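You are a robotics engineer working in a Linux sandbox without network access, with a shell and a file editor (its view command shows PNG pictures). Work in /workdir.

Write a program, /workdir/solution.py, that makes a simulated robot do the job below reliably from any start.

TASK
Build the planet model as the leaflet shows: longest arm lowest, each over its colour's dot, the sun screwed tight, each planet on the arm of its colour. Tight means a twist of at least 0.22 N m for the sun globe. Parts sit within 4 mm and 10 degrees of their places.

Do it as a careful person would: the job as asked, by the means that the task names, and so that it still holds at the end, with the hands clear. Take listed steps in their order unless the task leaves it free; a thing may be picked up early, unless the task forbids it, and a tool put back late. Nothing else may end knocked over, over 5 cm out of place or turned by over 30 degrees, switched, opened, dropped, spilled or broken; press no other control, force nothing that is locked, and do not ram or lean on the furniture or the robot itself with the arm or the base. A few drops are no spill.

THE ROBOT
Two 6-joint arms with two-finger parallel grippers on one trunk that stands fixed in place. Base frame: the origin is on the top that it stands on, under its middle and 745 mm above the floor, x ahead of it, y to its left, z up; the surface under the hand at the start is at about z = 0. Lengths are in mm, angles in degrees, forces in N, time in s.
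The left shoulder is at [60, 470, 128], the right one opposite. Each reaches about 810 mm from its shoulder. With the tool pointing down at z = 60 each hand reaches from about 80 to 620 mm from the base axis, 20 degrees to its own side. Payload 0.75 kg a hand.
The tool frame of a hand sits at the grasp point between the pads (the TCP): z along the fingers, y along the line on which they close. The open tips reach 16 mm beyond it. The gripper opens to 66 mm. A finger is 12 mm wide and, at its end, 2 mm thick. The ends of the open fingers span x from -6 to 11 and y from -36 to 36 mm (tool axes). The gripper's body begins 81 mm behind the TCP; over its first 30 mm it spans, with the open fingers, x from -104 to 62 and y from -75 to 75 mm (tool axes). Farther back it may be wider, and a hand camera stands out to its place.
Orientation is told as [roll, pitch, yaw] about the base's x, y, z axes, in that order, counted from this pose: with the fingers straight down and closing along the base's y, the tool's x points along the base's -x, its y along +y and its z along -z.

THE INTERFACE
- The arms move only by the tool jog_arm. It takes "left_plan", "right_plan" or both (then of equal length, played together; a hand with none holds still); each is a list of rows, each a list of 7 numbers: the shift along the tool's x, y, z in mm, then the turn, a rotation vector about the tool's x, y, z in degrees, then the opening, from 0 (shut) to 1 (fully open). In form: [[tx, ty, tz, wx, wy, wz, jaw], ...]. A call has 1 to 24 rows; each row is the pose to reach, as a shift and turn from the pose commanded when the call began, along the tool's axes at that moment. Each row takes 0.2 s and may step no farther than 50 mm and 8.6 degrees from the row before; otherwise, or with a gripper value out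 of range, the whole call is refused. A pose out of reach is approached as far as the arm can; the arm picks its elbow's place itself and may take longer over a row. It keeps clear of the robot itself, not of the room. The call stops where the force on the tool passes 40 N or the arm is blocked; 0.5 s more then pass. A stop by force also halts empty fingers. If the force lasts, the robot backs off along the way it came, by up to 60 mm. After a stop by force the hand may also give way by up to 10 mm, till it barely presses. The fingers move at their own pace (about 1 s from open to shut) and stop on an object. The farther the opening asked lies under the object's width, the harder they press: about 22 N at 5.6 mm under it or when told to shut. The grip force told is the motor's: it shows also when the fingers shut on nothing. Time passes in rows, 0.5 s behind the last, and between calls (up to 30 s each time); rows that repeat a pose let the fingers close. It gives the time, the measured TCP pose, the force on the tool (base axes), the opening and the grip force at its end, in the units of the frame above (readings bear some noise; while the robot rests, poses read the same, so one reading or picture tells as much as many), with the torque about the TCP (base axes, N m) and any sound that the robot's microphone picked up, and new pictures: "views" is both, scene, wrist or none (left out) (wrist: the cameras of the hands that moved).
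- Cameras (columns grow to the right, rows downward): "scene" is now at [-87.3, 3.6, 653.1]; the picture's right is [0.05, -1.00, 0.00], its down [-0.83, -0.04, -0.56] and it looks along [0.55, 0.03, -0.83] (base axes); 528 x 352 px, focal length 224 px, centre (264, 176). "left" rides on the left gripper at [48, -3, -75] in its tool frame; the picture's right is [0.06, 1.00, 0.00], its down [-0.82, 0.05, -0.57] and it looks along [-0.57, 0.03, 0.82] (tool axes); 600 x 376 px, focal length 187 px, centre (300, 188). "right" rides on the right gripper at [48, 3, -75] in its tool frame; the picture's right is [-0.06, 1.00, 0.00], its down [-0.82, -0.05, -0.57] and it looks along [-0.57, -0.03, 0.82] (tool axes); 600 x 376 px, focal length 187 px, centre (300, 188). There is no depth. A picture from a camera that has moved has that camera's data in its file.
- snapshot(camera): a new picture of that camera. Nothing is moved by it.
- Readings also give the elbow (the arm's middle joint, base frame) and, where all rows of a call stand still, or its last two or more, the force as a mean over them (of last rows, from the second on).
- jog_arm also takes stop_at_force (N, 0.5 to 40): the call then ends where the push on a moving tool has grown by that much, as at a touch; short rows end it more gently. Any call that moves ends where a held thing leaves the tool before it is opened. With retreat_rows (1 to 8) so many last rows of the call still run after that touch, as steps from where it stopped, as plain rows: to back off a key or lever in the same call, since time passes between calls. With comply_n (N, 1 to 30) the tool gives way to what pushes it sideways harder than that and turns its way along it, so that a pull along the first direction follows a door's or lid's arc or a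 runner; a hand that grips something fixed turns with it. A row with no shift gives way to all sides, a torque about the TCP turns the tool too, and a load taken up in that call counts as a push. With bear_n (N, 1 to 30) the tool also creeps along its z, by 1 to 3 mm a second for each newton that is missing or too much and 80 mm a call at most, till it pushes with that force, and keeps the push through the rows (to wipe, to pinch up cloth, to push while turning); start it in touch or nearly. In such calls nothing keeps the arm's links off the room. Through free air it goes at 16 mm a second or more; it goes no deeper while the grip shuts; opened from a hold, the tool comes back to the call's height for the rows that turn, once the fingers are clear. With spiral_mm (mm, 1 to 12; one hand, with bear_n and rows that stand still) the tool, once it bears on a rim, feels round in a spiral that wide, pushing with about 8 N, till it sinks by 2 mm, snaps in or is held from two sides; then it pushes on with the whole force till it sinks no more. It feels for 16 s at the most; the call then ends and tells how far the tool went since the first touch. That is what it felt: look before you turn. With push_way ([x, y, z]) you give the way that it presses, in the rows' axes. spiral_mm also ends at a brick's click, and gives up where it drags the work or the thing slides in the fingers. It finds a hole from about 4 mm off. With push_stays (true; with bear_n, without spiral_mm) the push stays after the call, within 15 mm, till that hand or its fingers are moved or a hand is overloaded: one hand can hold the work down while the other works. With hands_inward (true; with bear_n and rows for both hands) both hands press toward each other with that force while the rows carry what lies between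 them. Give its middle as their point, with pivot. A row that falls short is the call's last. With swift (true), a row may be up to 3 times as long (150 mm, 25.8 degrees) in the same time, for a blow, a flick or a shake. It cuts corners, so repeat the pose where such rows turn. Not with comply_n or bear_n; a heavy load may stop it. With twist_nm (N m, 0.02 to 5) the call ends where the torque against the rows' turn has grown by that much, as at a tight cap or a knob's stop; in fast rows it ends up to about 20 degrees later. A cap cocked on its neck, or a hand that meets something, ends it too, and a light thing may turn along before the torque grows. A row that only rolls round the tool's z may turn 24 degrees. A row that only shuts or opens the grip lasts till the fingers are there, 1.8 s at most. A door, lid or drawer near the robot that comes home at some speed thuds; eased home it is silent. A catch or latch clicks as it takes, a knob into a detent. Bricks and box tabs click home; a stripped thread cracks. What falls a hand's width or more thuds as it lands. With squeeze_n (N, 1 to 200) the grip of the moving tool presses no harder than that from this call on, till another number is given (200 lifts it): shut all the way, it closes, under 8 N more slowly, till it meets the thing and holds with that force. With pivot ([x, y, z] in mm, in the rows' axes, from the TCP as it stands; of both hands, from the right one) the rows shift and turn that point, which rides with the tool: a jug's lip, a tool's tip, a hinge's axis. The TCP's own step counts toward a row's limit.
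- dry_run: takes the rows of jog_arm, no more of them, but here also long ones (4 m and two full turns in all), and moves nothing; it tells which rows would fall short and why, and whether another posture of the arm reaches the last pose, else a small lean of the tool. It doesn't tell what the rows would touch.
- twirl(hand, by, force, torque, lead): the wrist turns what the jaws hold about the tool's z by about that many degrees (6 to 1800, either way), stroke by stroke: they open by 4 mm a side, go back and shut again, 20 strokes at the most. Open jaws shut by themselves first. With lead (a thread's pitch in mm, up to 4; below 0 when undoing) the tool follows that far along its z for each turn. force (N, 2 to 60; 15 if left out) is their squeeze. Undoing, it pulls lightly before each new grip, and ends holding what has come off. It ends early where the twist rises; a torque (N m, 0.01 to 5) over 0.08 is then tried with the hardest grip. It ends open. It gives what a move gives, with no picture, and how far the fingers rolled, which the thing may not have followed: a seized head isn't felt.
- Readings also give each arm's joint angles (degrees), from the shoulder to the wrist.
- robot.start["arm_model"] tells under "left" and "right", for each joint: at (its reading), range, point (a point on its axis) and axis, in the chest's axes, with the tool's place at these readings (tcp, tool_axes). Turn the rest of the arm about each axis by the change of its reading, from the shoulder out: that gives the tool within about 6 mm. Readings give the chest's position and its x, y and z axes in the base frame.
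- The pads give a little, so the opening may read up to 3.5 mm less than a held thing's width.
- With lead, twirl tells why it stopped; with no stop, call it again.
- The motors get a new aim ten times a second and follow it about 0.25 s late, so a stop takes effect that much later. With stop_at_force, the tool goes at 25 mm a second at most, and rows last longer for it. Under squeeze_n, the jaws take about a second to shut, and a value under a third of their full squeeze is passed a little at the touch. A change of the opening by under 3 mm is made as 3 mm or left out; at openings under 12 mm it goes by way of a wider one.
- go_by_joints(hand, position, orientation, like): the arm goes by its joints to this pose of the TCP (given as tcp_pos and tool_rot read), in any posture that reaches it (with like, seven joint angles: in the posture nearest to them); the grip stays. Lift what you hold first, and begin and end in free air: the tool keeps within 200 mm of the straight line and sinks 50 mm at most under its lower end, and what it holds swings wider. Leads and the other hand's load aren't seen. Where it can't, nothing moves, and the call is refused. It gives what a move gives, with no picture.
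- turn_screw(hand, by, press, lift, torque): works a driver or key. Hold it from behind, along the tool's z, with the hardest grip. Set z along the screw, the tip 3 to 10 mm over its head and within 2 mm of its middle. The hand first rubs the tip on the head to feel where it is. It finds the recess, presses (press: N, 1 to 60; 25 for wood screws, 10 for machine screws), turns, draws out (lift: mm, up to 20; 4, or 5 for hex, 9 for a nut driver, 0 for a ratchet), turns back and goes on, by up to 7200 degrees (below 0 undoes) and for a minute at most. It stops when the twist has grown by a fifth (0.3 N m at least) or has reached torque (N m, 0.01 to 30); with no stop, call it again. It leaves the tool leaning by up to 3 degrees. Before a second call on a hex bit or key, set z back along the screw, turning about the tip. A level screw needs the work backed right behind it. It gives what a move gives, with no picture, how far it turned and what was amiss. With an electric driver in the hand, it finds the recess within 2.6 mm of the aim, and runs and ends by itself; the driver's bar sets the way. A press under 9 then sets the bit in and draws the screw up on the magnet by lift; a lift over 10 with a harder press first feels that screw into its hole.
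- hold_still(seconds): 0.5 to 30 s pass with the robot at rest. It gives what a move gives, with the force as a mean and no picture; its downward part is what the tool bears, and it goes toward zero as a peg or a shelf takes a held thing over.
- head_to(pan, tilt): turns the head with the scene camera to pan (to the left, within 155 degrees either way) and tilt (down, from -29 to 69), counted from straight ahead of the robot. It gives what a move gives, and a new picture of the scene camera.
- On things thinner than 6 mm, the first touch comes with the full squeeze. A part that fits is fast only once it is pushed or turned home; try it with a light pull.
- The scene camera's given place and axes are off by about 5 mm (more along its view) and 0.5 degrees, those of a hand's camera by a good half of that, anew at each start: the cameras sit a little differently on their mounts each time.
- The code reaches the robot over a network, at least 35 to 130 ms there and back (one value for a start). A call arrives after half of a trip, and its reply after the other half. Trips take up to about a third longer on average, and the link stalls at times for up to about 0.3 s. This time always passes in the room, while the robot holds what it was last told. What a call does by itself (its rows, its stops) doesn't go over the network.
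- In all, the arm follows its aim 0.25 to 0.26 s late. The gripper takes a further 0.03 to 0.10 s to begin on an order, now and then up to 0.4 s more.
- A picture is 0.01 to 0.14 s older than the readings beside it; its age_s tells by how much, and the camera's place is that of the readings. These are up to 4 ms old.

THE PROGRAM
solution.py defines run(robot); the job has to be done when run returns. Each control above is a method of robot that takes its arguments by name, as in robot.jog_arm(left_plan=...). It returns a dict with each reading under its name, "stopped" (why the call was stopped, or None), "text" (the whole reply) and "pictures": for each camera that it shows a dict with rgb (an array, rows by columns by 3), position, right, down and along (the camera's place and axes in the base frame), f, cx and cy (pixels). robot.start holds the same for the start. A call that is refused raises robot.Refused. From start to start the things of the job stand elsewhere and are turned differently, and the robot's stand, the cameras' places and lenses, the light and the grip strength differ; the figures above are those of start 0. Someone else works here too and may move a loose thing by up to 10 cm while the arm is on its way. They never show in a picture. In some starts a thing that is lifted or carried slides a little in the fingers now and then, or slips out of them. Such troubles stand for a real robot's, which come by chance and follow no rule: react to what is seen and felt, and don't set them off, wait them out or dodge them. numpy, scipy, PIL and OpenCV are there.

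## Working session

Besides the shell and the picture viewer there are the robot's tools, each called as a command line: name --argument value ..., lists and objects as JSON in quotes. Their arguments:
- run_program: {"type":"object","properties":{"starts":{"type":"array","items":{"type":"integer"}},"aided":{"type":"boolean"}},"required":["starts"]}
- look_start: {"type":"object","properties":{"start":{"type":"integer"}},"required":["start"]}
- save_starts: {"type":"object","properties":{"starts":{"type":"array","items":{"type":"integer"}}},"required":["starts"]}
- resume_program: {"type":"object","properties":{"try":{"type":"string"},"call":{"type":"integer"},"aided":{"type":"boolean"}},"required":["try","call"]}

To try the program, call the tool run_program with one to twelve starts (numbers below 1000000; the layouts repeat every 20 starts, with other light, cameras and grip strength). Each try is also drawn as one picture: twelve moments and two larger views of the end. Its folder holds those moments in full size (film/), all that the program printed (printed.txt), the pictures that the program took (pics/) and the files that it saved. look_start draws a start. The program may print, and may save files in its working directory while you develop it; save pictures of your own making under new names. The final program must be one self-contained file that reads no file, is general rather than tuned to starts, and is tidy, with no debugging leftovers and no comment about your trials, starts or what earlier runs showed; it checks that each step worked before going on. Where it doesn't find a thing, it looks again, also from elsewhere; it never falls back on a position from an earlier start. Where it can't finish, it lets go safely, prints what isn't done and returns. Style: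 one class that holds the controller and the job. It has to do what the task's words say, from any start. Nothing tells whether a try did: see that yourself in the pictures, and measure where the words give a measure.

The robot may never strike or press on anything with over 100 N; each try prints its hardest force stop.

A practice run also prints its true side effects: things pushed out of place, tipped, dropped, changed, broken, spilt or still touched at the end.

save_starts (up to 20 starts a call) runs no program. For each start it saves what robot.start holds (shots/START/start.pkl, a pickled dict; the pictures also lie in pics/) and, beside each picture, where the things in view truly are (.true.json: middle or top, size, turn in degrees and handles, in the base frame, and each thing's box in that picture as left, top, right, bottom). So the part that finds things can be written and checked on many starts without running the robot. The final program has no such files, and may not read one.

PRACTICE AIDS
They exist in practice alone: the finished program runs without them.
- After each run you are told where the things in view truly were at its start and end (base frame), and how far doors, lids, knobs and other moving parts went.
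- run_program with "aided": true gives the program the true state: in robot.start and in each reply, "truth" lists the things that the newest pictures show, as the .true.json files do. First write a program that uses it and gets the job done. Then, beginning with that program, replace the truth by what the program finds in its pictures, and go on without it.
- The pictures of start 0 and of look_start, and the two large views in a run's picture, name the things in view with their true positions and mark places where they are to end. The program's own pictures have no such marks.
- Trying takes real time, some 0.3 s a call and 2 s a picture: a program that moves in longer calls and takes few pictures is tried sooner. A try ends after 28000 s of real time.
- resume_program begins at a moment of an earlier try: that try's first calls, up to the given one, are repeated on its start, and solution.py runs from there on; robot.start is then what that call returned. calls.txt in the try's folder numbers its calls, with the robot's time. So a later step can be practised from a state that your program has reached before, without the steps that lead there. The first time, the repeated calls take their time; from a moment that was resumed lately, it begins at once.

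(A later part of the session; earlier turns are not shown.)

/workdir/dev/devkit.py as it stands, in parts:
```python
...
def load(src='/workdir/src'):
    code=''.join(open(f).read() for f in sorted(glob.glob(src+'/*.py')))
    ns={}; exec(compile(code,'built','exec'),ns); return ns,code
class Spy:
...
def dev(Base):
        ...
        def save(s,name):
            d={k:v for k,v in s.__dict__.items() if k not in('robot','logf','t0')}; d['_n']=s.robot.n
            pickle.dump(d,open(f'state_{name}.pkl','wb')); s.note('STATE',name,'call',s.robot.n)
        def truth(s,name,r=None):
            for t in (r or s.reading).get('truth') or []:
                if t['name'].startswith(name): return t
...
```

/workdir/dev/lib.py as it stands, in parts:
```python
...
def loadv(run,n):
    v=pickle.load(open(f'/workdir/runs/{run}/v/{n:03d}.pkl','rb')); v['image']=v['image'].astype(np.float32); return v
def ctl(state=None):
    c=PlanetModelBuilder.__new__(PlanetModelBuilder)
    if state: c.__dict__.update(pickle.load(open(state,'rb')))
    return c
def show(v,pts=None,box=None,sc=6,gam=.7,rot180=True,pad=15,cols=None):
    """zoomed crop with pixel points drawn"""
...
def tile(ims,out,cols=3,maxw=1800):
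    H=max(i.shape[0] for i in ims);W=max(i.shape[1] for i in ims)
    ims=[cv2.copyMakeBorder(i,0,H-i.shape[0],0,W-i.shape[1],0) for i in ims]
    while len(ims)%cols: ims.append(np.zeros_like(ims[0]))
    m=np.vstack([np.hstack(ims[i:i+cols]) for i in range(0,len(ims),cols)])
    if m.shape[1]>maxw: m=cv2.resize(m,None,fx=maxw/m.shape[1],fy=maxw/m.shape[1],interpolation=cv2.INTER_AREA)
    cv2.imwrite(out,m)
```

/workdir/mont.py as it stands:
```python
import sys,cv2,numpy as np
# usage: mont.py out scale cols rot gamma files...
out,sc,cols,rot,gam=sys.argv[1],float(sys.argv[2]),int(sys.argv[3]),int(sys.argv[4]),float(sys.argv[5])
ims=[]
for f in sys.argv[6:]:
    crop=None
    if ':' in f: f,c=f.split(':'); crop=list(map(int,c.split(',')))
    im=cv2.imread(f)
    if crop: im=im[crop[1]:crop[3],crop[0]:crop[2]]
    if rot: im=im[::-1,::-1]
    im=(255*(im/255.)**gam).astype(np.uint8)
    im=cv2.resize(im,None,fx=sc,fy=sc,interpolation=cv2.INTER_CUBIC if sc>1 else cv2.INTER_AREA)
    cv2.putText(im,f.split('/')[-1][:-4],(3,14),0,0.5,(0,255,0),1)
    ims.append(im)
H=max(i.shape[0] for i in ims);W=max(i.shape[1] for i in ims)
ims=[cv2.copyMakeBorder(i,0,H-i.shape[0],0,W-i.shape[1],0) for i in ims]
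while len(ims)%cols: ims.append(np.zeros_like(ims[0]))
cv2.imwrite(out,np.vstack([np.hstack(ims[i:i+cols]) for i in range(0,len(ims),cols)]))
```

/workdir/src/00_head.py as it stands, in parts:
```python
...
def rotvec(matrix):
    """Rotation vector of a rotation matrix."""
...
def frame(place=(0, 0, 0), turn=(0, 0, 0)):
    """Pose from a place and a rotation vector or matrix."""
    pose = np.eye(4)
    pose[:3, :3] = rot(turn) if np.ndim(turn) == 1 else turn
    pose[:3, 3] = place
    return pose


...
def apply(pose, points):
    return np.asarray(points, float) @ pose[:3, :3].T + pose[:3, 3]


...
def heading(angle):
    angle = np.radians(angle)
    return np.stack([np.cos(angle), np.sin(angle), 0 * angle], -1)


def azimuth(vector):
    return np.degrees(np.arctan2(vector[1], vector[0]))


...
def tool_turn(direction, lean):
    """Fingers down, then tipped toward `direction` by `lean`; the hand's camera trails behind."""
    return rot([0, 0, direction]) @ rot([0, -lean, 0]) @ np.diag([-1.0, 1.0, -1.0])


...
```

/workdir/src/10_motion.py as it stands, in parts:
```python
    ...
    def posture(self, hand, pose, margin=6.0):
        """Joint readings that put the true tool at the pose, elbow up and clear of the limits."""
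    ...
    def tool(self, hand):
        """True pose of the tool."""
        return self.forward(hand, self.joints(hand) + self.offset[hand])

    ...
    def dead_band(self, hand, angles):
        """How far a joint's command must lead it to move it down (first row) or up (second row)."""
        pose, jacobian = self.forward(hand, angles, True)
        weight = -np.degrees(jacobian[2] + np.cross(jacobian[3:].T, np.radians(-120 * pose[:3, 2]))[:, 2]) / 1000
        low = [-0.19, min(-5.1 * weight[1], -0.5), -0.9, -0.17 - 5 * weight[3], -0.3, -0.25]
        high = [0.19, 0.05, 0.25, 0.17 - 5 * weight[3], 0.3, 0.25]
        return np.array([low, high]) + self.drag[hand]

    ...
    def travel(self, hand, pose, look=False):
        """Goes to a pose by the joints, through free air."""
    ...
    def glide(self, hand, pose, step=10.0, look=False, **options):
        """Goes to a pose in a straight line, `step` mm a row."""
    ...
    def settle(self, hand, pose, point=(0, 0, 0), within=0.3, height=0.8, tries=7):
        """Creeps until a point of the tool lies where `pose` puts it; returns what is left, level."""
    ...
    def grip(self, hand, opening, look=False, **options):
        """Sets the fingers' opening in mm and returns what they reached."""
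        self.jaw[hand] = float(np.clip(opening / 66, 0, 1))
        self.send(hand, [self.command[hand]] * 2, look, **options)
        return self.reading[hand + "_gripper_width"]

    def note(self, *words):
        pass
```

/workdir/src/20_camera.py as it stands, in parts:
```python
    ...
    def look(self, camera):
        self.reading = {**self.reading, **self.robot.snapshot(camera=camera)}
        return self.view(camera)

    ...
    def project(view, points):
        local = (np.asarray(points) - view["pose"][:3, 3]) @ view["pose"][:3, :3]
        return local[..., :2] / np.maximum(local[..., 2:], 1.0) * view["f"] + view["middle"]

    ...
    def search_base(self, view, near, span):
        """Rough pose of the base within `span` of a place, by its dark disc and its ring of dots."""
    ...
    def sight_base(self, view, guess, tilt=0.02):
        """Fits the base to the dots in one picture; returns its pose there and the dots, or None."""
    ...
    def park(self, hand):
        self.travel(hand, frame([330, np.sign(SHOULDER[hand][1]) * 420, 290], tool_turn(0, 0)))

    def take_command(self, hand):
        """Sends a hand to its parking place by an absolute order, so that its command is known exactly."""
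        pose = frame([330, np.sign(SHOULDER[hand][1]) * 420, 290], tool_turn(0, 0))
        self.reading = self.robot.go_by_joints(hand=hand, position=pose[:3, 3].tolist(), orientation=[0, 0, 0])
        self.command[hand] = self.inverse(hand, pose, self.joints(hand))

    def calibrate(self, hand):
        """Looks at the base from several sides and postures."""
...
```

```bash
cd /workdir && sed -i 's/high = \[0.19, 0.05, 0.25, 0.17 - 5 \* weight\[3\], 0.3, 0.25\]/high = [0.16, -0.15, 0.05, 0.17 - 5 * weight[3], 0.28, 0.25]/' src/10_motion.py && cat > solution.py <<'E'
import sys; sys.path.insert(0,'/workdir/dev')
import devkit; ns,_=devkit.load(); globals().update(ns)
def run(robot):
    c=devkit.dev(PlanetModelBuilder)(robot,'/workdir/runs/009_start1/state_over.pkl')
    h='left'
    held=frame([1.2,-.55,7.9+11.2],np.diag([-1.,1,-1]))   # hub bottom in tool frame
    B=c.base
    def rel(): 
        P=inv(B)@c.tool(h)@held; return np.r_[P[:3,3],rotvec(P)]
    def goal(x,y,z,a): return B@frame([x,y,z],[0,0,a])@inv(held)
    for dx,dy,da in [(0,0,0),(.8,0,0),(-.8,0,0),(0,.8,0),(0,-.8,0),(1.5,0,0),(-1.5,0,0),(0,1.5,0),(0,-1.5,0),(0,0,4),(0,0,-7)]:
        v=c.look(h); s=c.sight_base(v,B,tilt=.3); B=s[0]; c.note('base',B[:3,3],rotvec(B),len(s[1]))
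        c.glide(h,goal(dx,dy,124,da),3); c.settle(h,goal(dx,dy,123,da),held[:3,3],height=1.5,tries=3)
        c.glide(h,goal(dx,dy,111,da),2); c.settle(h,goal(dx,dy,111,da),held[:3,3],height=1.5,tries=4); a=rel()
        c.glide(h,goal(dx,dy,97,da),1.5,rest=2); c.note((dx,dy,da),a,'->',rel(),c.reading['left_force'])
        c.glide(h,goal(dx,dy,126,da),4)
    c.look(h)
E
```

```text
(no output)
```

resume_program --try "009_start1" --call 32 --aided true

```text
start 1: the program ran to its end; ended at 248 s after 119 calls; force stops 0; side effects: planet arm0 is still touched; picture: runs/010_start1/film.png
truly, at the start (base frame, mm): planet model base middle [284.0, 14.0, 60.0], turned -110.0 degrees; purple planet arm middle [270.0, 298.0, 55.0], turned -2.0 degrees; neptune globe middle [445.0, -184.0, 19.0], turned -119.0 degrees; teal planet arm middle [266.0, 414.0, 50.0], turned -2.0 degrees; uranus globe middle [195.0, -232.0, 18.0], turned 29.0 degrees; yellow planet arm middle [252.0, 241.0, 44.0], turned -2.0 degrees; saturn globe middle [340.0, -315.0, 33.0], turned 180.0 degrees; orange planet arm middle [248.0, 357.0, 39.0], turned -2.0 degrees; jupiter globe middle [459.0, -245.0, 34.0], turned 70.0 degrees; red planet arm middle [414.0, 352.0, 33.0], turned 178.0 degrees; mars globe middle [238.0, -357.0, 23.0], turned 170.0 degrees; blue planet arm middle [417.0, 236.0, 28.0], turned 178.0 degrees; earth globe middle [386.0, -219.0, 25.0], turned -158.0 degrees; white planet arm middle [429.0, 409.0, 22.0], turned 178.0 degrees; venus globe middle [291.0, -371.0, 25.0], turned -154.0 degrees; grey planet arm middle [432.0, 293.0, 17.0], turned 178.0 degrees
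truly, at the end (base frame, mm): planet model base middle [284.0, 14.0, 60.0], turned -110.0 degrees; purple planet arm middle [250.0, -59.0, 158.0], turned -116.0 degrees; neptune globe middle [445.0, -184.0, 19.0], turned -119.0 degrees; teal planet arm middle [266.0, 414.0, 50.0], turned -2.0 degrees; uranus globe middle [195.0, -232.0, 18.0], turned 29.0 degrees; yellow planet arm middle [252.0, 241.0, 44.0], turned -2.0 degrees; saturn globe middle [340.0, -315.0, 33.0], turned 180.0 degrees; orange planet arm middle [248.0, 357.0, 39.0], turned -2.0 degrees; jupiter globe middle [459.0, -245.0, 34.0], turned 70.0 degrees; red planet arm middle [414.0, 352.0, 33.0], turned 178.0 degrees; mars globe middle [238.0, -357.0, 23.0], turned 170.0 degrees; blue planet arm middle [417.0, 236.0, 28.0], turned 178.0 degrees; earth globe middle [386.0, -219.0, 25.0], turned -158.0 degrees; white planet arm middle [429.0, 409.0, 22.0], turned 178.0 degrees; venus globe middle [291.0, -371.0, 25.0], turned -154.0 degrees; grey planet arm middle [432.0, 293.0, 17.0], turned 178.0 degrees
```

```bash
cd /workdir && cat runs/010_start1/log.txt
```

```text
[c33 v25 t93 w1] base [284.13  13.82  -0.08] [  -0.2     0.13 -109.69] 5
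[c43 v25 t105 w18] (0, 0, 0) [  1.18   0.29 111.51  -0.14   0.01  -0.18] -> [  0.1    0.29 102.28   0.45  -0.29   0.11] [6.8, -15.8, 5.1]
[c45 v26 t108 w22] base [284.03  13.82   0.05] [  -0.17    0.13 -109.69] 5
[c54 v26 t119 w37] (0.8, 0, 0) [ -0.93  -1.3  107.98  -0.75   0.71   0.02] -> [  0.25  -0.06 101.73   0.24   0.09  -0.01] [6.5, -15.6, 3.2]
[c56 v27 t122 w41] base [284.16  13.94   0.02] [  -0.18    0.13 -109.66] 5
[c66 v27 t134 w56] (-0.8, 0, 0) [ -0.58  -0.14 110.5   -0.05   0.     0.1 ] -> [ 0.2  -0.41 94.25 -0.33 -0.09 -0.28] [2.9, -6.3, 3.7]
[c68 v28 t137 w61] base [284.07  13.92  -0.06] [  -0.14    0.16 -109.65] 5
[c75 v28 t146 w73] (0, 0.8, 0) [ -0.11   1.16 108.09  -0.05  -0.05   0.  ] -> [-0.03 -0.03 94.97 -0.04  0.15 -0.1 ] [-0.6, -1.8, 4.0]
[c77 v29 t149 w77] base [284.11  13.71   0.2 ] [  -0.28    0.21 -109.66] 5
[c86 v29 t161 w90] (0, -0.8, 0) [ -0.14  -0.4  111.8    0.25  -0.07  -0.1 ] -> [-0.11 -0.77 95.42  0.14 -0.06  0.32] [2.5, -6.6, 5.0]
[c88 v30 t164 w94] base [284.18  13.81   0.01] [  -0.29    0.16 -109.68] 5
[c97 v30 t176 w108] (1.5, 0, 0) [  1.27  -0.41 112.23   0.11  -0.24   0.12] -> [ 1.84 -0.34 99.13  0.03 -0.04 -0.3 ] [2.9, -5.1, 13.1]
[c99 v31 t178 w112] base [284.25  14.01   0.13] [  -0.18   -0.   -109.67] 5
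[c108 v31 t190 w127] (-1.5, 0, 0) [ -0.3   -0.36 110.18   0.05  -0.05  -0.08] -> [ 1.98 -0.25 98.78  0.45 -0.45 -0.38] [0.3, -8.8, 7.8]
[c110 v32 t192 w131] base [284.18  14.16   0.04] [  -0.16    0.22 -109.64] 5
[c117 v32 t202 w145] (0, 1.5, 0) [ -0.04   1.03 109.6   -0.1   -0.16   0.09] -> [ 1.77 -0.28 98.9  -0.09 -0.16 -0.44] [1.7, -8.7, 14.6]
[c119 v33 t205 w149] base [284.34  14.    -0.09] [  -0.2     0.32 -109.65] 5
[c129 v33 t218 w167] (0, -1.5, 0) [ -0.62  -2.27 108.79  -0.01   0.13   0.  ] -> [ 1.72 -0.86 99.56 -0.01 -0.48 -0.22] [1.9, -6.2, 5.5]
[c131 v34 t220 w171] base [284.14  14.07   0.23] [  -0.17    0.12 -109.68] 5
[c140 v34 t232 w187] (0, 0, 4) [ -0.29  -0.83 111.81  -0.49   0.28   4.  ] -> [  1.37   0.23 103.18   0.22  -0.11   3.77] [7.5, -17.6, 4.3]
[c142 v35 t235 w191] base [284.06  14.12  -0.13] [  -0.22    0.42 -109.66] 5
[c149 v35 t245 w206] (0, 0, -7) [  0.15   0.05 111.25   0.01   0.07  -6.92] -> [  1.72  -0.43 101.19  -0.01  -0.33  -7.13] [2.4, -11.0, 16.2]
```

```bash
cd /workdir && python3 mont.py tmp/m1.png 1.5 6 1 0.7 $(for f in $(ls runs/010_start1/pics/*_left.png | tail -12); do echo $f:200,0,400,376; done); python3 - <<'E'
import pickle
for n in range(25,37):
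    v=pickle.load(open(f'/workdir/runs/010_start1/v/{n:03d}.pkl','rb'))
    t=[t for t in v['truth'] if t['name'].startswith('purple')][0]
    print(n,t['centre'],t['yaw'],t['tilt'],t['foot_top_z'],v['tool'][:3,3].round(1),v['width'])
E
```

```text
25 [258.0, -56.0, 170.0] -109.0 1 [122.0, 218.0] [282.9  14.  142.4] 27.4
26 [259.0, -56.0, 170.0] -110.0 1 [122.0, 219.0] [285.4  13.  142.7] 27.4
27 [258.0, -58.0, 173.0] -110.0 2 [123.0, 222.0] [285.   12.2 146.2] 27.4
28 [259.0, -57.0, 171.0] -110.0 2 [121.0, 221.0] [285.8  12.6 144.9] 27.4
29 [259.0, -58.0, 170.0] -110.0 2 [120.0, 221.0] [285.3  12.1 144.7] 27.4
30 [257.0, -57.0, 173.0] -110.0 2 [122.0, 223.0] [284.1  13.1 146.8] 27.4
31 [257.0, -63.0, 156.0] -110.0 13 [91.0, 222.0] [285.2  12.4 145.2] 27.4
32 [259.0, -59.0, 157.0] -109.0 13 [91.0, 223.0] [286.5  16.9 146.6] 27.4
33 [261.0, -62.0, 156.0] -109.0 14 [89.0, 223.0] [288.2  14.1 146.1] 27.4
34 [257.0, -63.0, 153.0] -109.0 14 [86.0, 220.0] [284.4  13.  143.6] 27.4
35 [264.0, -64.0, 156.0] -105.0 14 [90.0, 223.0] [286.2  13.  146. ] 27.4
36 [250.0, -59.0, 158.0] -116.0 12 [93.0, 222.0] [286.2  13.  145. ] 27.4
```

View /workdir/tmp/m1.png

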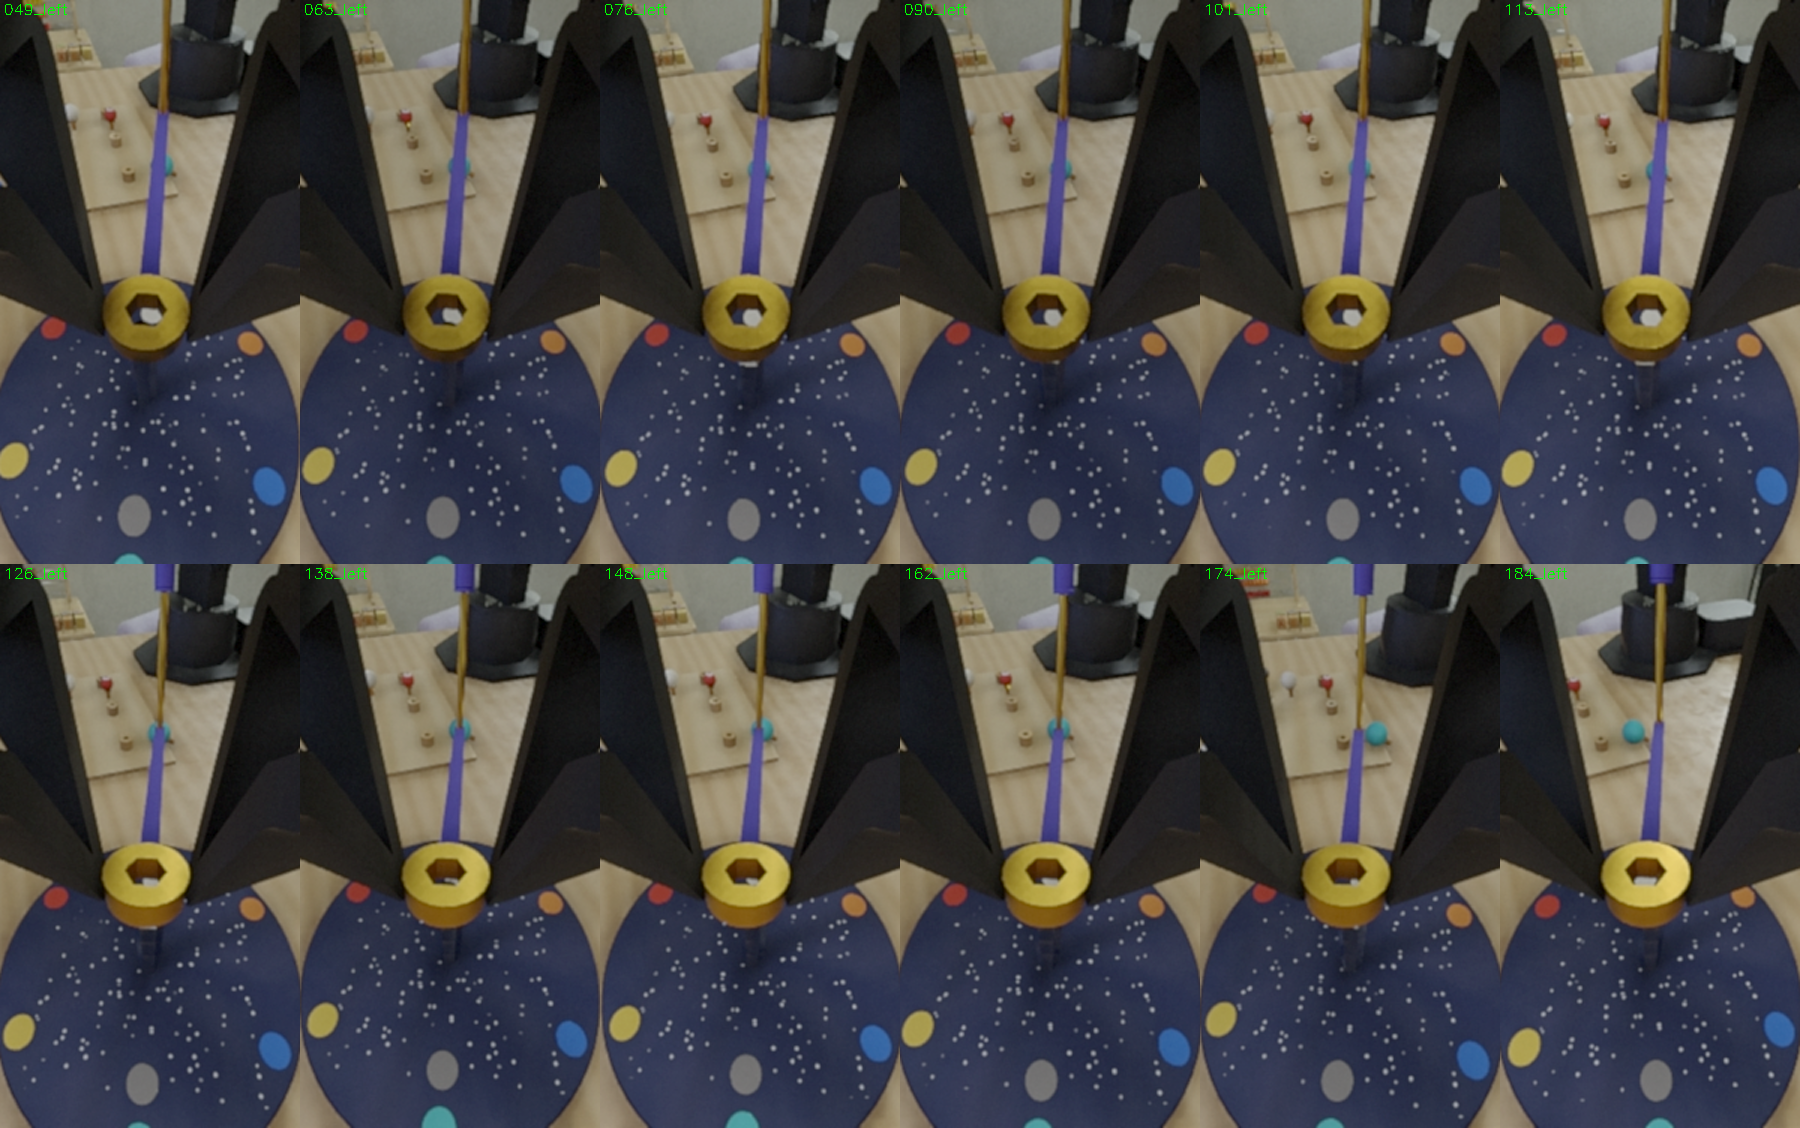

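```bash
cd /workdir && python3 - <<'E'
import json,numpy as np
for s in range(20):
    T=json.load(open(f'shots/{s}/pics/000_scene.true.json'))['things']
    o=[]; g=[]
    ys=[t['yaw']%180 for t in T if 'arm' in t['name']]; y0=np.median([(y+90)%180-90 for y in ys])
    for t in T:
        n=t['name'].split()[0]
        if n=='planet': b=f"B{t['centre'][0]:.0f},{t['centre'][1]:.0f},{t['yaw']:.0f}"
        elif 'arm' in t['name']:
            a=np.radians(t['yaw']); L=t['size'][0]/2-14
            hx,hy=t['centre'][0]-L*np.cos(a),t['centre'][1]-L*np.sin(a)
            if t['tilt']>0 or abs((t['yaw']-y0+90)%180-90)>3 or t['foot_top_z'][0]<7: o.append(f"{n[:3]}({hx:.0f},{hy:.0f} y{t['yaw']:.0f} t{t['tilt']} z{t['foot_top_z'][0]:.0f})")
        else:
            if t['tilt']>0 or t['foot_top_z'][0]<7: g.append(f"{n[:3]}({t['centre'][0]:.0f},{t['centre'][1]:.0f} t{t['tilt']} z{t['foot_top_z'][0]:.0f})")
    print(s,b,' '.join(o),'|',' '.join(g))
E
```

```text
0 B354,97,-38  | ura(183,-440 t66 z-13)
1 B284,14,-110  | nep(445,-184 t0 z0) ura(195,-232 t49 z-8)
2 B311,-67,73 yel(248,192 y172 t0 z8) red(351,115 y104 t9 z0) blu(412,126 y45 t14 z-1) | ura(165,-393 t0 z0) jup(440,-234 t0 z0) mar(175,-272 t74 z-9) ear(494,-331 t0 z0)
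3 B282,113,89 yel(148,251 y122 t0 z0) blu(494,229 y122 t12 z-1) | mar(174,-301 t0 z0)
4 B260,91,-174 yel(230,322 y-179 t0 z8) blu(355,269 y-20 t0 z8) | ven(167,-183 t0 z0)
5 B266,121,-116 blu(362,372 y-19 t0 z8) | ura(146,-215 t0 z0) jup(428,-86 t0 z0) mar(144,-293 t0 z0)
6 B344,36,-82 blu(425,242 y-163 t0 z0) | jup(354,-139 t0 z0)
7 B311,-7,158 ora(142,309 y-93 t0 z0) | nep(403,-232 t0 z0) mar(178,-441 t0 z0)
8 B326,-76,-96 ora(133,292 y-104 t0 z0) | ura(186,-366 t0 z0)
9 B244,-44,-78 pur(139,380 y-119 t0 z0) ora(298,284 y-153 t0 z8) blu(460,129 y124 t12 z-1) | ura(181,-400 t0 z0) sat(369,-227 t0 z0)
10 B351,14,-104 tea(117,386 y-90 t89 z-10) | ura(170,-306 t0 z0) mar(164,-373 t0 z0)
11 B360,159,89 tea(175,537 y2 t0 z8) yel(235,358 y-1 t0 z8) | ura(292,-342 t0 z0) jup(421,-82 t0 z0)
12 B244,8,-92 red(400,207 y-37 t8 z-1) | nep(500,-180 t0 z0) ear(426,-220 t147 z3)
13 B245,75,168 blu(387,277 y-39 t0 z8) | sat(324,-132 t49 z-22)
14 B292,64,-92 blu(442,281 y-46 t0 z8) | nep(497,-164 t0 z0) ura(168,-280 t0 z0) jup(437,-152 t40 z-14) mar(281,-389 t0 z0) ven(155,-191 t0 z0)
15 B325,-40,159 tea(318,457 y-158 t0 z8) blu(461,246 y-78 t0 z8) | nep(497,-260 t0 z0) ura(152,-290 t0 z0)
16 B308,67,65 yel(104,340 y-91 t0 z0) blu(396,247 y177 t22 z-4) gre(494,268 y-175 t0 z8) | mar(148,-271 t0 z0)
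17 B273,90,114  | nep(384,-137 t0 z0) ura(145,-356 t0 z0)
18 B352,25,-80  | mar(173,-324 t0 z0) ear(507,-225 t69 z-11)
19 B247,99,59  | jup(466,-91 t0 z0) ven(234,-352 t79 z-7)
```

```bash
cd /workdir && cat > solution.py <<'E'
import sys; sys.path.insert(0,'/workdir/dev')
import devkit; ns,_=devkit.load(); globals().update(ns)
def run(robot):
    c=devkit.dev(PlanetModelBuilder)(robot,'/workdir/runs/006_start1/state_cal.pkl')
    h='left'; B=c.base; yaw=azimuth(B[:3,0])
    R=tool_turn(yaw+30+60,0)
    c.travel(h,frame(B[:3,3]+UP*170,R),look=True); c.grip(h,30)
    c.glide(h,frame(B[:3,3]+UP*85,R),look=True)
    c.note('width',c.grip(h,0,look=True),c.tool(h)[:3,3],c.reading['left_force'])
    c.glide(h,frame(B[:3,3]+UP*105,R),step=4,look=True); c.note(c.tool(h)[:3,3],c.reading['left_force'],c.truth('planet'))
    N=np.array([225,-45,0.]); R2=tool_turn(yaw+90-70,0)
    c.glide(h,frame(N+UP*105,R2),step=8,look=True); c.note(c.tool(h)[:3,3],c.reading['left_force'],c.truth('planet'))
    c.glide(h,frame(N+UP*85,R2),step=3); c.note(c.tool(h)[:3,3],c.reading['left_force'])
    c.grip(h,30); v=c.glide(h,frame(N+UP*170,R2),look=True)
    s=c.sight_base(v,c.search_base(v,N,60),tilt=.3); B=c.base=s[0]; c.note(B[:3,3],rotvec(B))
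    c.grip(h,66); c.park(h); c.save('moved')
    h='right'
    for d,lean,z,back in ((110,55,120,40),(80,55,120,40),(140,55,120,40),(110,35,125,30)):
        p=B[:3,3]+UP*z-heading(d)*back
        c.travel(h,frame(p-heading(d)*50+UP*40,tool_turn(d,lean))); c.glide(h,frame(p,tool_turn(d,lean)),look=True); c.glide(h,frame(p-heading(d)*50+UP*40,tool_turn(d,lean)),20)
    c.park(h)
    for x,y in((150,-200),(150,-380),(340,-380),(340,-200)):
        c.travel(h,frame([x,y,210],tool_turn(0,0)),look=True)
    c.park(h)
E
```

```text
(no output)
```

resume_program --try "006_start1" --call 22 --aided true

```text
start 1: the program ran to its end; ended at 152 s after 30 calls; force stops 0; side effects: none; picture: runs/011_start1/film.png
truly, at the start (base frame, mm): planet model base middle [284.0, 14.0, 60.0], turned -110.0 degrees; purple planet arm middle [270.0, 298.0, 55.0], turned -2.0 degrees; neptune globe middle [445.0, -184.0, 19.0], turned -119.0 degrees; teal planet arm middle [266.0, 414.0, 50.0], turned -2.0 degrees; uranus globe middle [195.0, -232.0, 18.0], turned 29.0 degrees; yellow planet arm middle [252.0, 241.0, 44.0], turned -2.0 degrees; saturn globe middle [340.0, -315.0, 33.0], turned 180.0 degrees; orange planet arm middle [248.0, 357.0, 39.0], turned -2.0 degrees; jupiter globe middle [459.0, -245.0, 34.0], turned 70.0 degrees; red planet arm middle [414.0, 352.0, 33.0], turned 178.0 degrees; mars globe middle [238.0, -357.0, 23.0], turned 170.0 degrees; blue planet arm middle [417.0, 236.0, 28.0], turned 178.0 degrees; earth globe middle [386.0, -219.0, 25.0], turned -158.0 degrees; white planet arm middle [429.0, 409.0, 22.0], turned 178.0 degrees; venus globe middle [291.0, -371.0, 25.0], turned -154.0 degrees; grey planet arm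 middle [432.0, 293.0, 17.0], turned 178.0 degrees
truly, at the end (base frame, mm): planet model base middle [215.0, -48.0, 60.0], turned -177.0 degrees; purple planet arm middle [270.0, 298.0, 55.0], turned -2.0 degrees; neptune globe middle [445.0, -184.0, 19.0], turned -119.0 degrees; teal planet arm middle [266.0, 414.0, 50.0], turned -2.0 degrees; uranus globe middle [195.0, -232.0, 18.0], turned 29.0 degrees; yellow planet arm middle [252.0, 241.0, 44.0], turned -2.0 degrees; saturn globe middle [340.0, -315.0, 33.0], turned 180.0 degrees; orange planet arm middle [248.0, 357.0, 39.0], turned -2.0 degrees; jupiter globe middle [459.0, -245.0, 34.0], turned 70.0 degrees; red planet arm middle [414.0, 352.0, 33.0], turned 178.0 degrees; mars globe middle [238.0, -357.0, 23.0], turned 170.0 degrees; blue planet arm middle [417.0, 236.0, 28.0], turned 178.0 degrees; earth globe middle [386.0, -219.0, 25.0], turned -158.0 degrees; white planet arm middle [429.0, 409.0, 22.0], turned 178.0 degrees; venus globe middle [291.0, -371.0, 25.0], turned -154.0 degrees; grey planet arm middle [432.0, 293.0, 17.0], turned 178.0 degrees
```

```bash
cd /workdir && cat runs/011_start1/log.txt;  python3 mont.py tmp/m1.png 1 3 1 0.7 $(ls runs/011_start1/pics/*.png | tail -12)
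```

```text
[c26 v20 t80 w9] width 11.9 [289.73  16.97  82.36] [-2.2, 3.9, 4.3]
[c27 v21 t83 w13] [289.21  18.98  93.21] [-3.9, 7.0, -17.8] {'name': 'planet model base', 'centre': [283.0, 17.0, 71.0], 'size': [200.0, 200.0, 119.0], 'yaw': -110.0, 'tilt': 1, 'foot_top_z': [8.0, 133.0]}
[c28 v22 t86 w18] [223.76 -42.4   86.7 ] [-6.7, 22.1, -14.2] {'name': 'planet model base', 'centre': [215.0, -47.0, 60.0], 'size': [200.0, 200.0, 119.0], 'yaw': -176.0, 'tilt': 0, 'foot_top_z': [0.0, 121.0]}
[c29 v22 t88 w20] [223.57 -42.85  85.79] [3.1, -13.5, 3.6]
[c31 v23 t92 w24] [223.46 -46.18   0.51] [  -0.19   -0.01 -175.99]
[c33 v23 t98 w29] STATE moved call 33
```

View /workdir/tmp/m1.png

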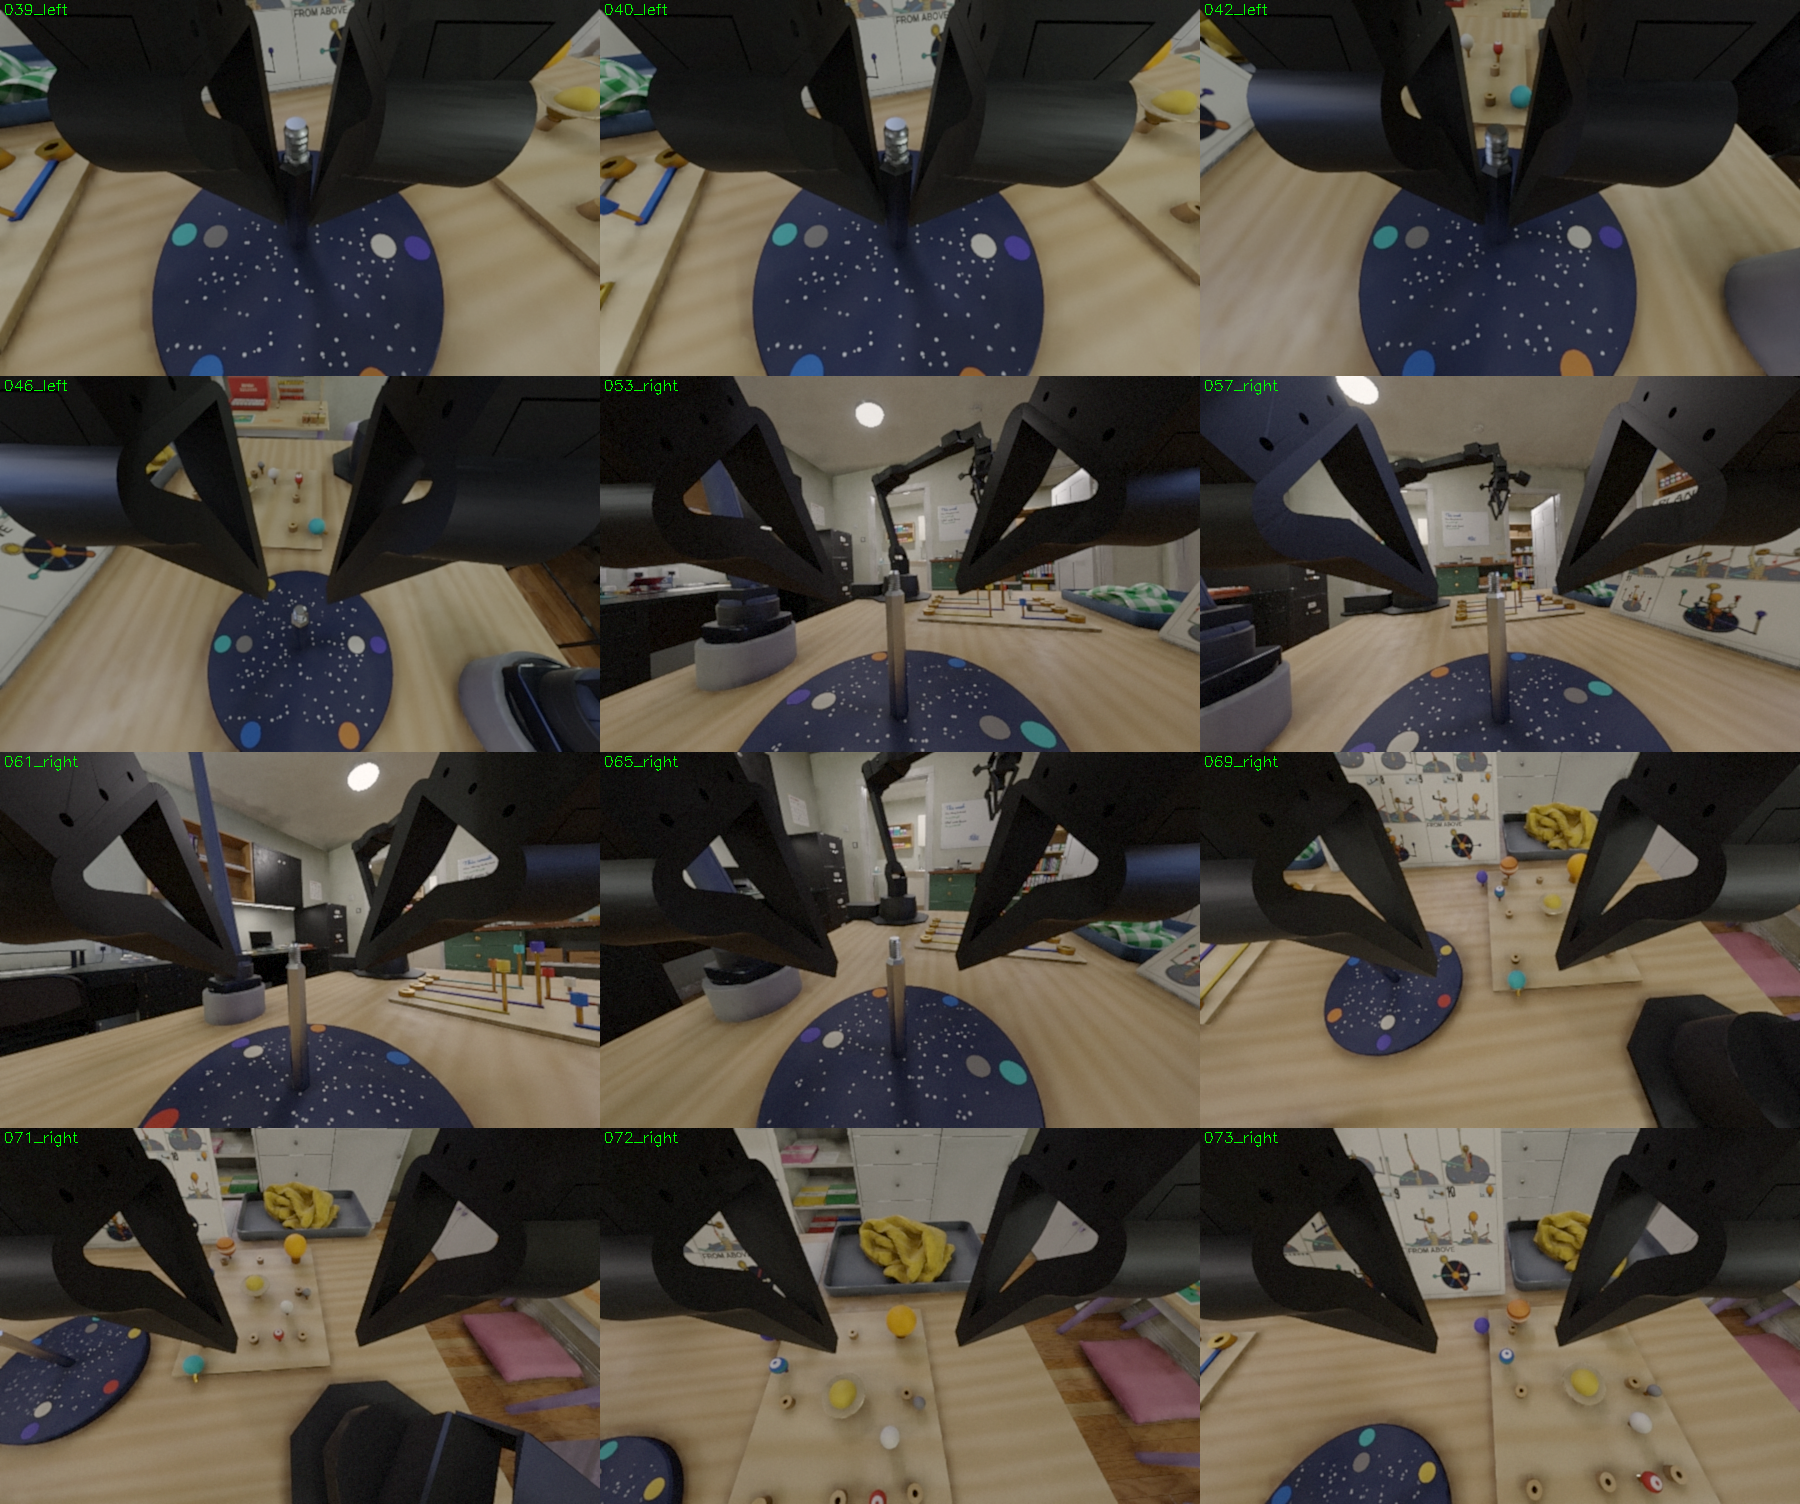

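```bash
cd /workdir && cat > tmp/d2.py <<'E'
import sys; sys.path.insert(0,'/workdir/dev')
from lib import *
c=ctl('/workdir/runs/011_start1/state_moved.pkl'); ims=[]
for n in (20,22,24,25,26,27):
    v=loadv('011_start1',n)
    B=c.base if n>21 else frame([290,17,0],[0,0,-109])
    s=c.sight_base(v,c.search_base(v,B[:3,3],30) if n<23 else B,tilt=.1)
    if not s: print(n,'no'); continue
    B=s[0]; print(n,B[:3,3],rotvec(B),len(s[1]))
    hexa=heading(np.arange(30,390,60.))*6.93
    circ=heading(np.arange(0,360,30.))*4
    pts=[c.project(v,apply(B,np.vstack([hexa+UP*z for z in (107,)]))),c.project(v,apply(B,circ+UP*119)),c.project(v,apply(B,hexa+UP*102))]
    m=np.vstack(pts).mean(0).astype(int)
    ims.append(show(v,pts,box=[m[0]-25,m[1]-35,m[0]+25,m[1]+35],sc=12,gam=.55))
tile(ims,'/workdir/tmp/m1.png',3)
E
python3 tmp/d2.py
```

```text
20 [290.59  16.66   0.01] [   0.01    0.01 -109.03] 4
22 [223.14 -45.36   1.45] [  -0.7    -0.03 -175.54] 4
24 [223.39 -45.38   0.03] [   0.16   -0.12 -176.06] 5
25 [223.63 -46.31  -0.48] [   0.34   -0.11 -176.06] 4
26 [222.89 -44.92   0.38] [   0.18   -0.01 -176.08] 3
27 [223.23 -45.8   -0.02] [   0.13   -0.17 -176.03] 6
```

View /workdir/tmp/m1.png

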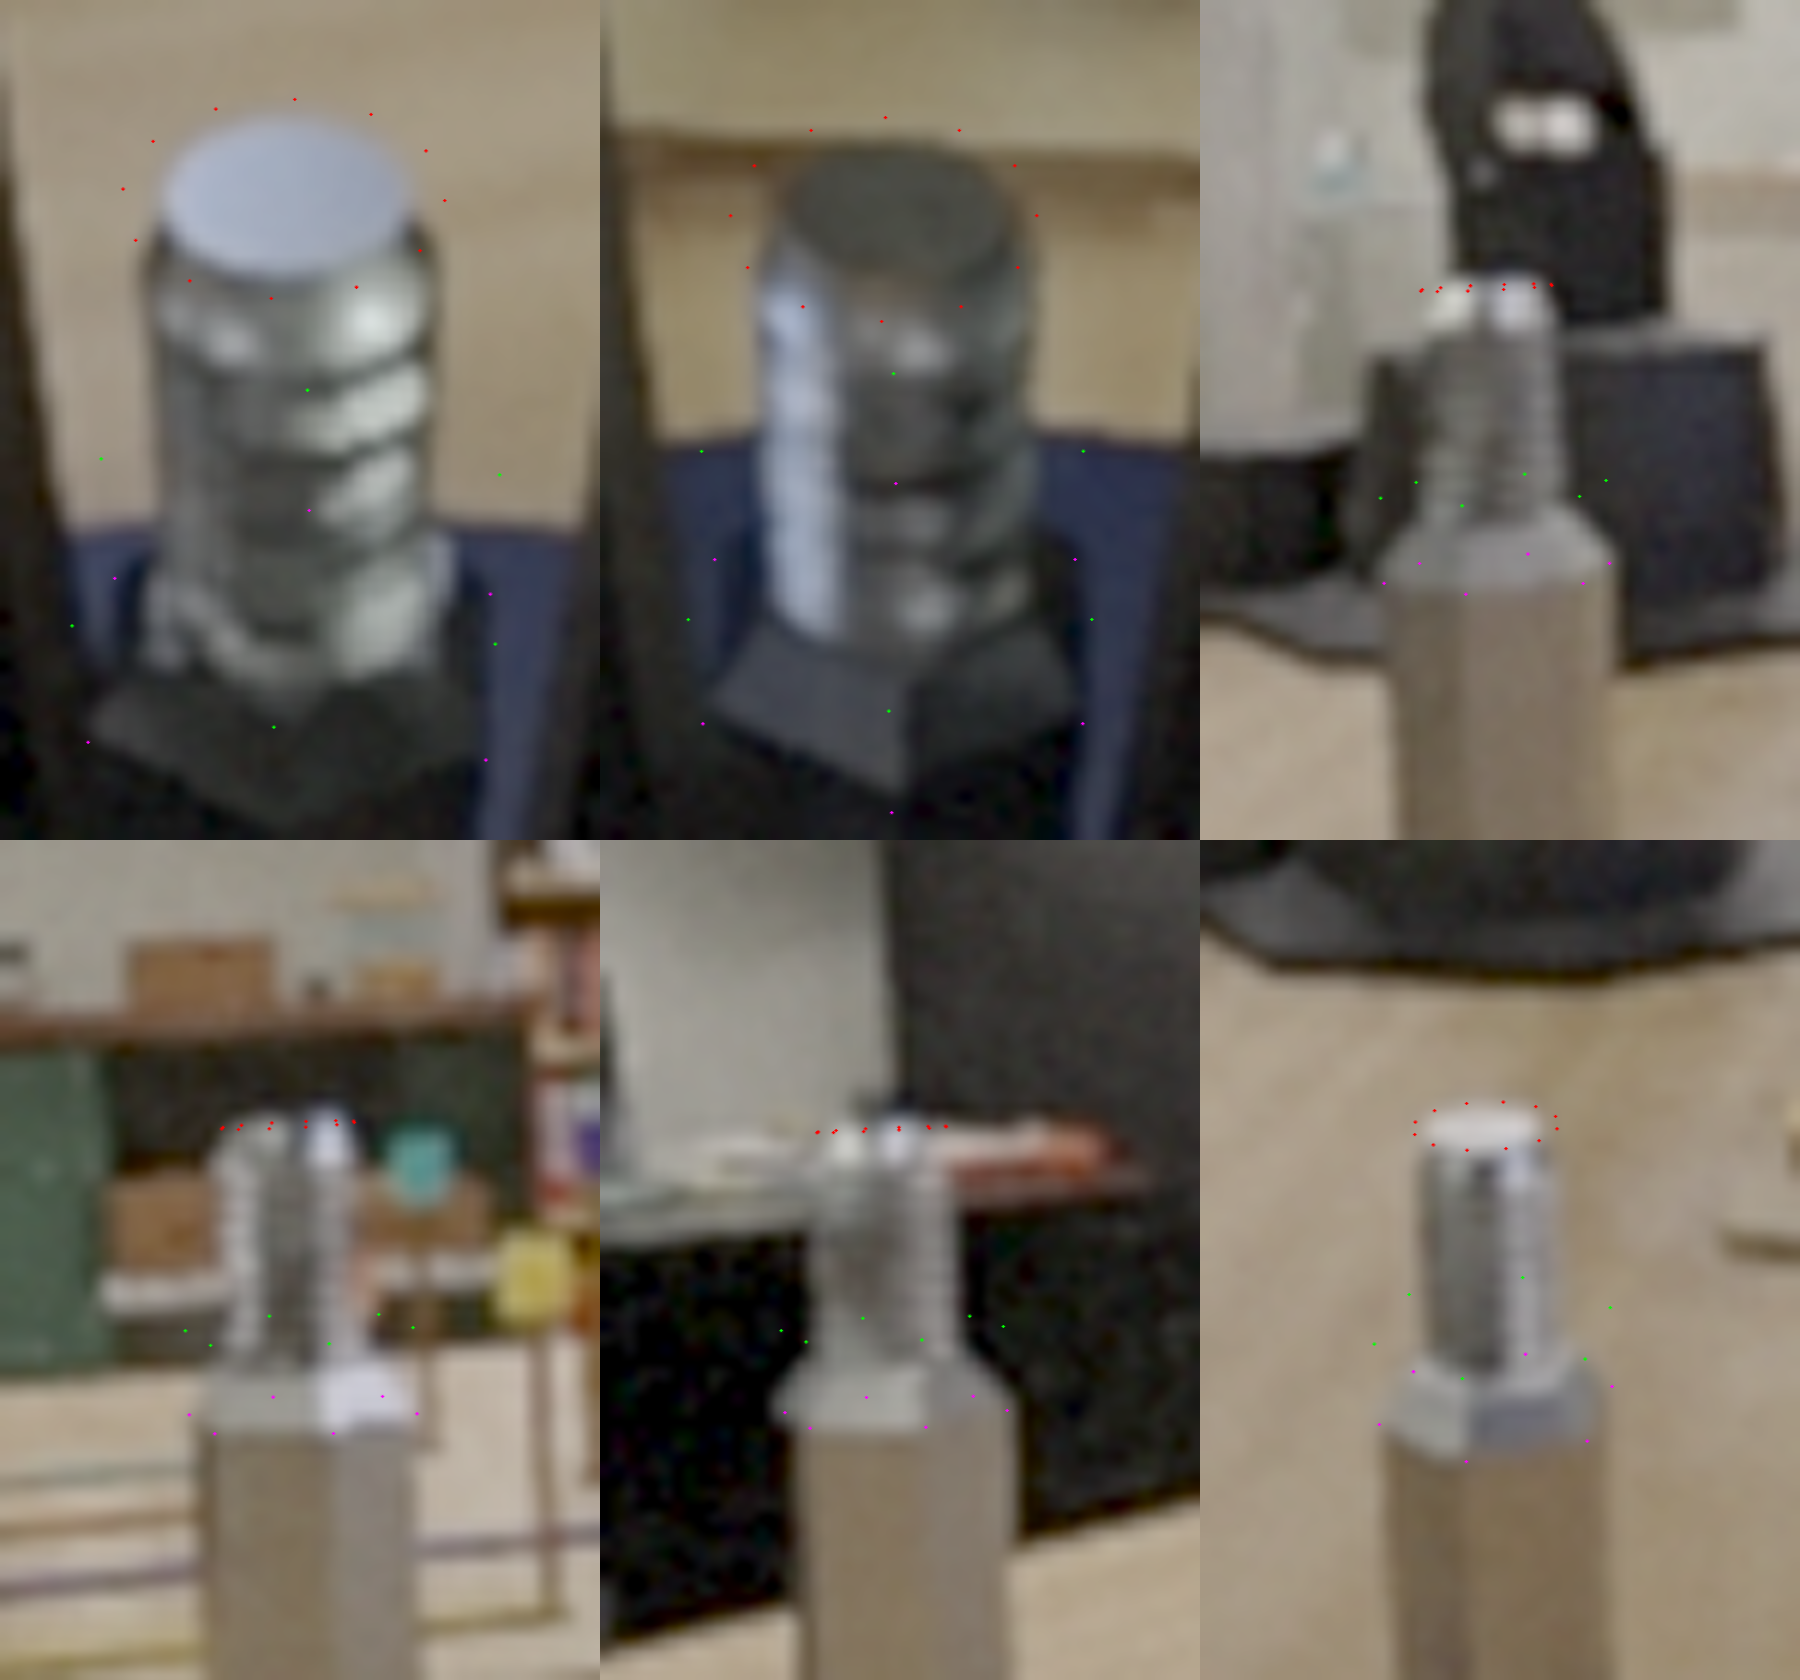

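```bash
cd /workdir && cat > solution.py <<'E'
import sys; sys.path.insert(0,'/workdir/dev')
import devkit; ns,_=devkit.load(); globals().update(ns)
def run(robot):
    c=devkit.dev(PlanetModelBuilder)(robot)
    for h in SHOULDER: c.take_command(h)
    v=c.look('scene'); T=c.reading['truth']
    c.base=c.search_base(v,[310,40],200)
    for h in ('right','left'):
        s=np.sign(SHOULDER[h][1])
        c.note('CAL',h); c.calibrate(h); c.note('SURVEY',h)
        for x,y in((140,190),(270,190),(400,190),(400,400),(270,400),(170,360)):
            c.travel(h,frame([x,s*y,220],tool_turn(0,0)),look=True)
        c.note('HOVER',h)
        things=[t for t in T if ('arm' if s>0 else 'globe') in t['name']]
        things.sort(key=lambda t:-(t['tilt']*10+(t['foot_top_z'][0]<7)+np.random.rand()*.5))
        for t in things[:3]:
            p=np.r_[t['centre'][:2],0]
            if s>0: p=p-heading(t['yaw'])*(t['size'][0]/2-14); d=t['yaw']; z=130
            else: d=azimuth(p-SHOULDER[h]); z=100
            for dd in (0,180):
                P=frame(p+UP*z,tool_turn(d+dd,0)); Q=frame(p+UP*z-heading(d+dd+45)*60,tool_turn(d+dd+45,0))
                if c.posture(h,P) is not None and c.posture(h,Q) is not None:
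                    c.travel(h,frame(UP*60)@Q); c.glide(h,Q,25,look=True); c.glide(h,P,20,look=True); c.glide(h,frame(UP*60)@P,25); c.note('hover',t['name']); break
        c.park(h)
    c.look('scene'); c.save('end')
E
```

```text
(no output)
```

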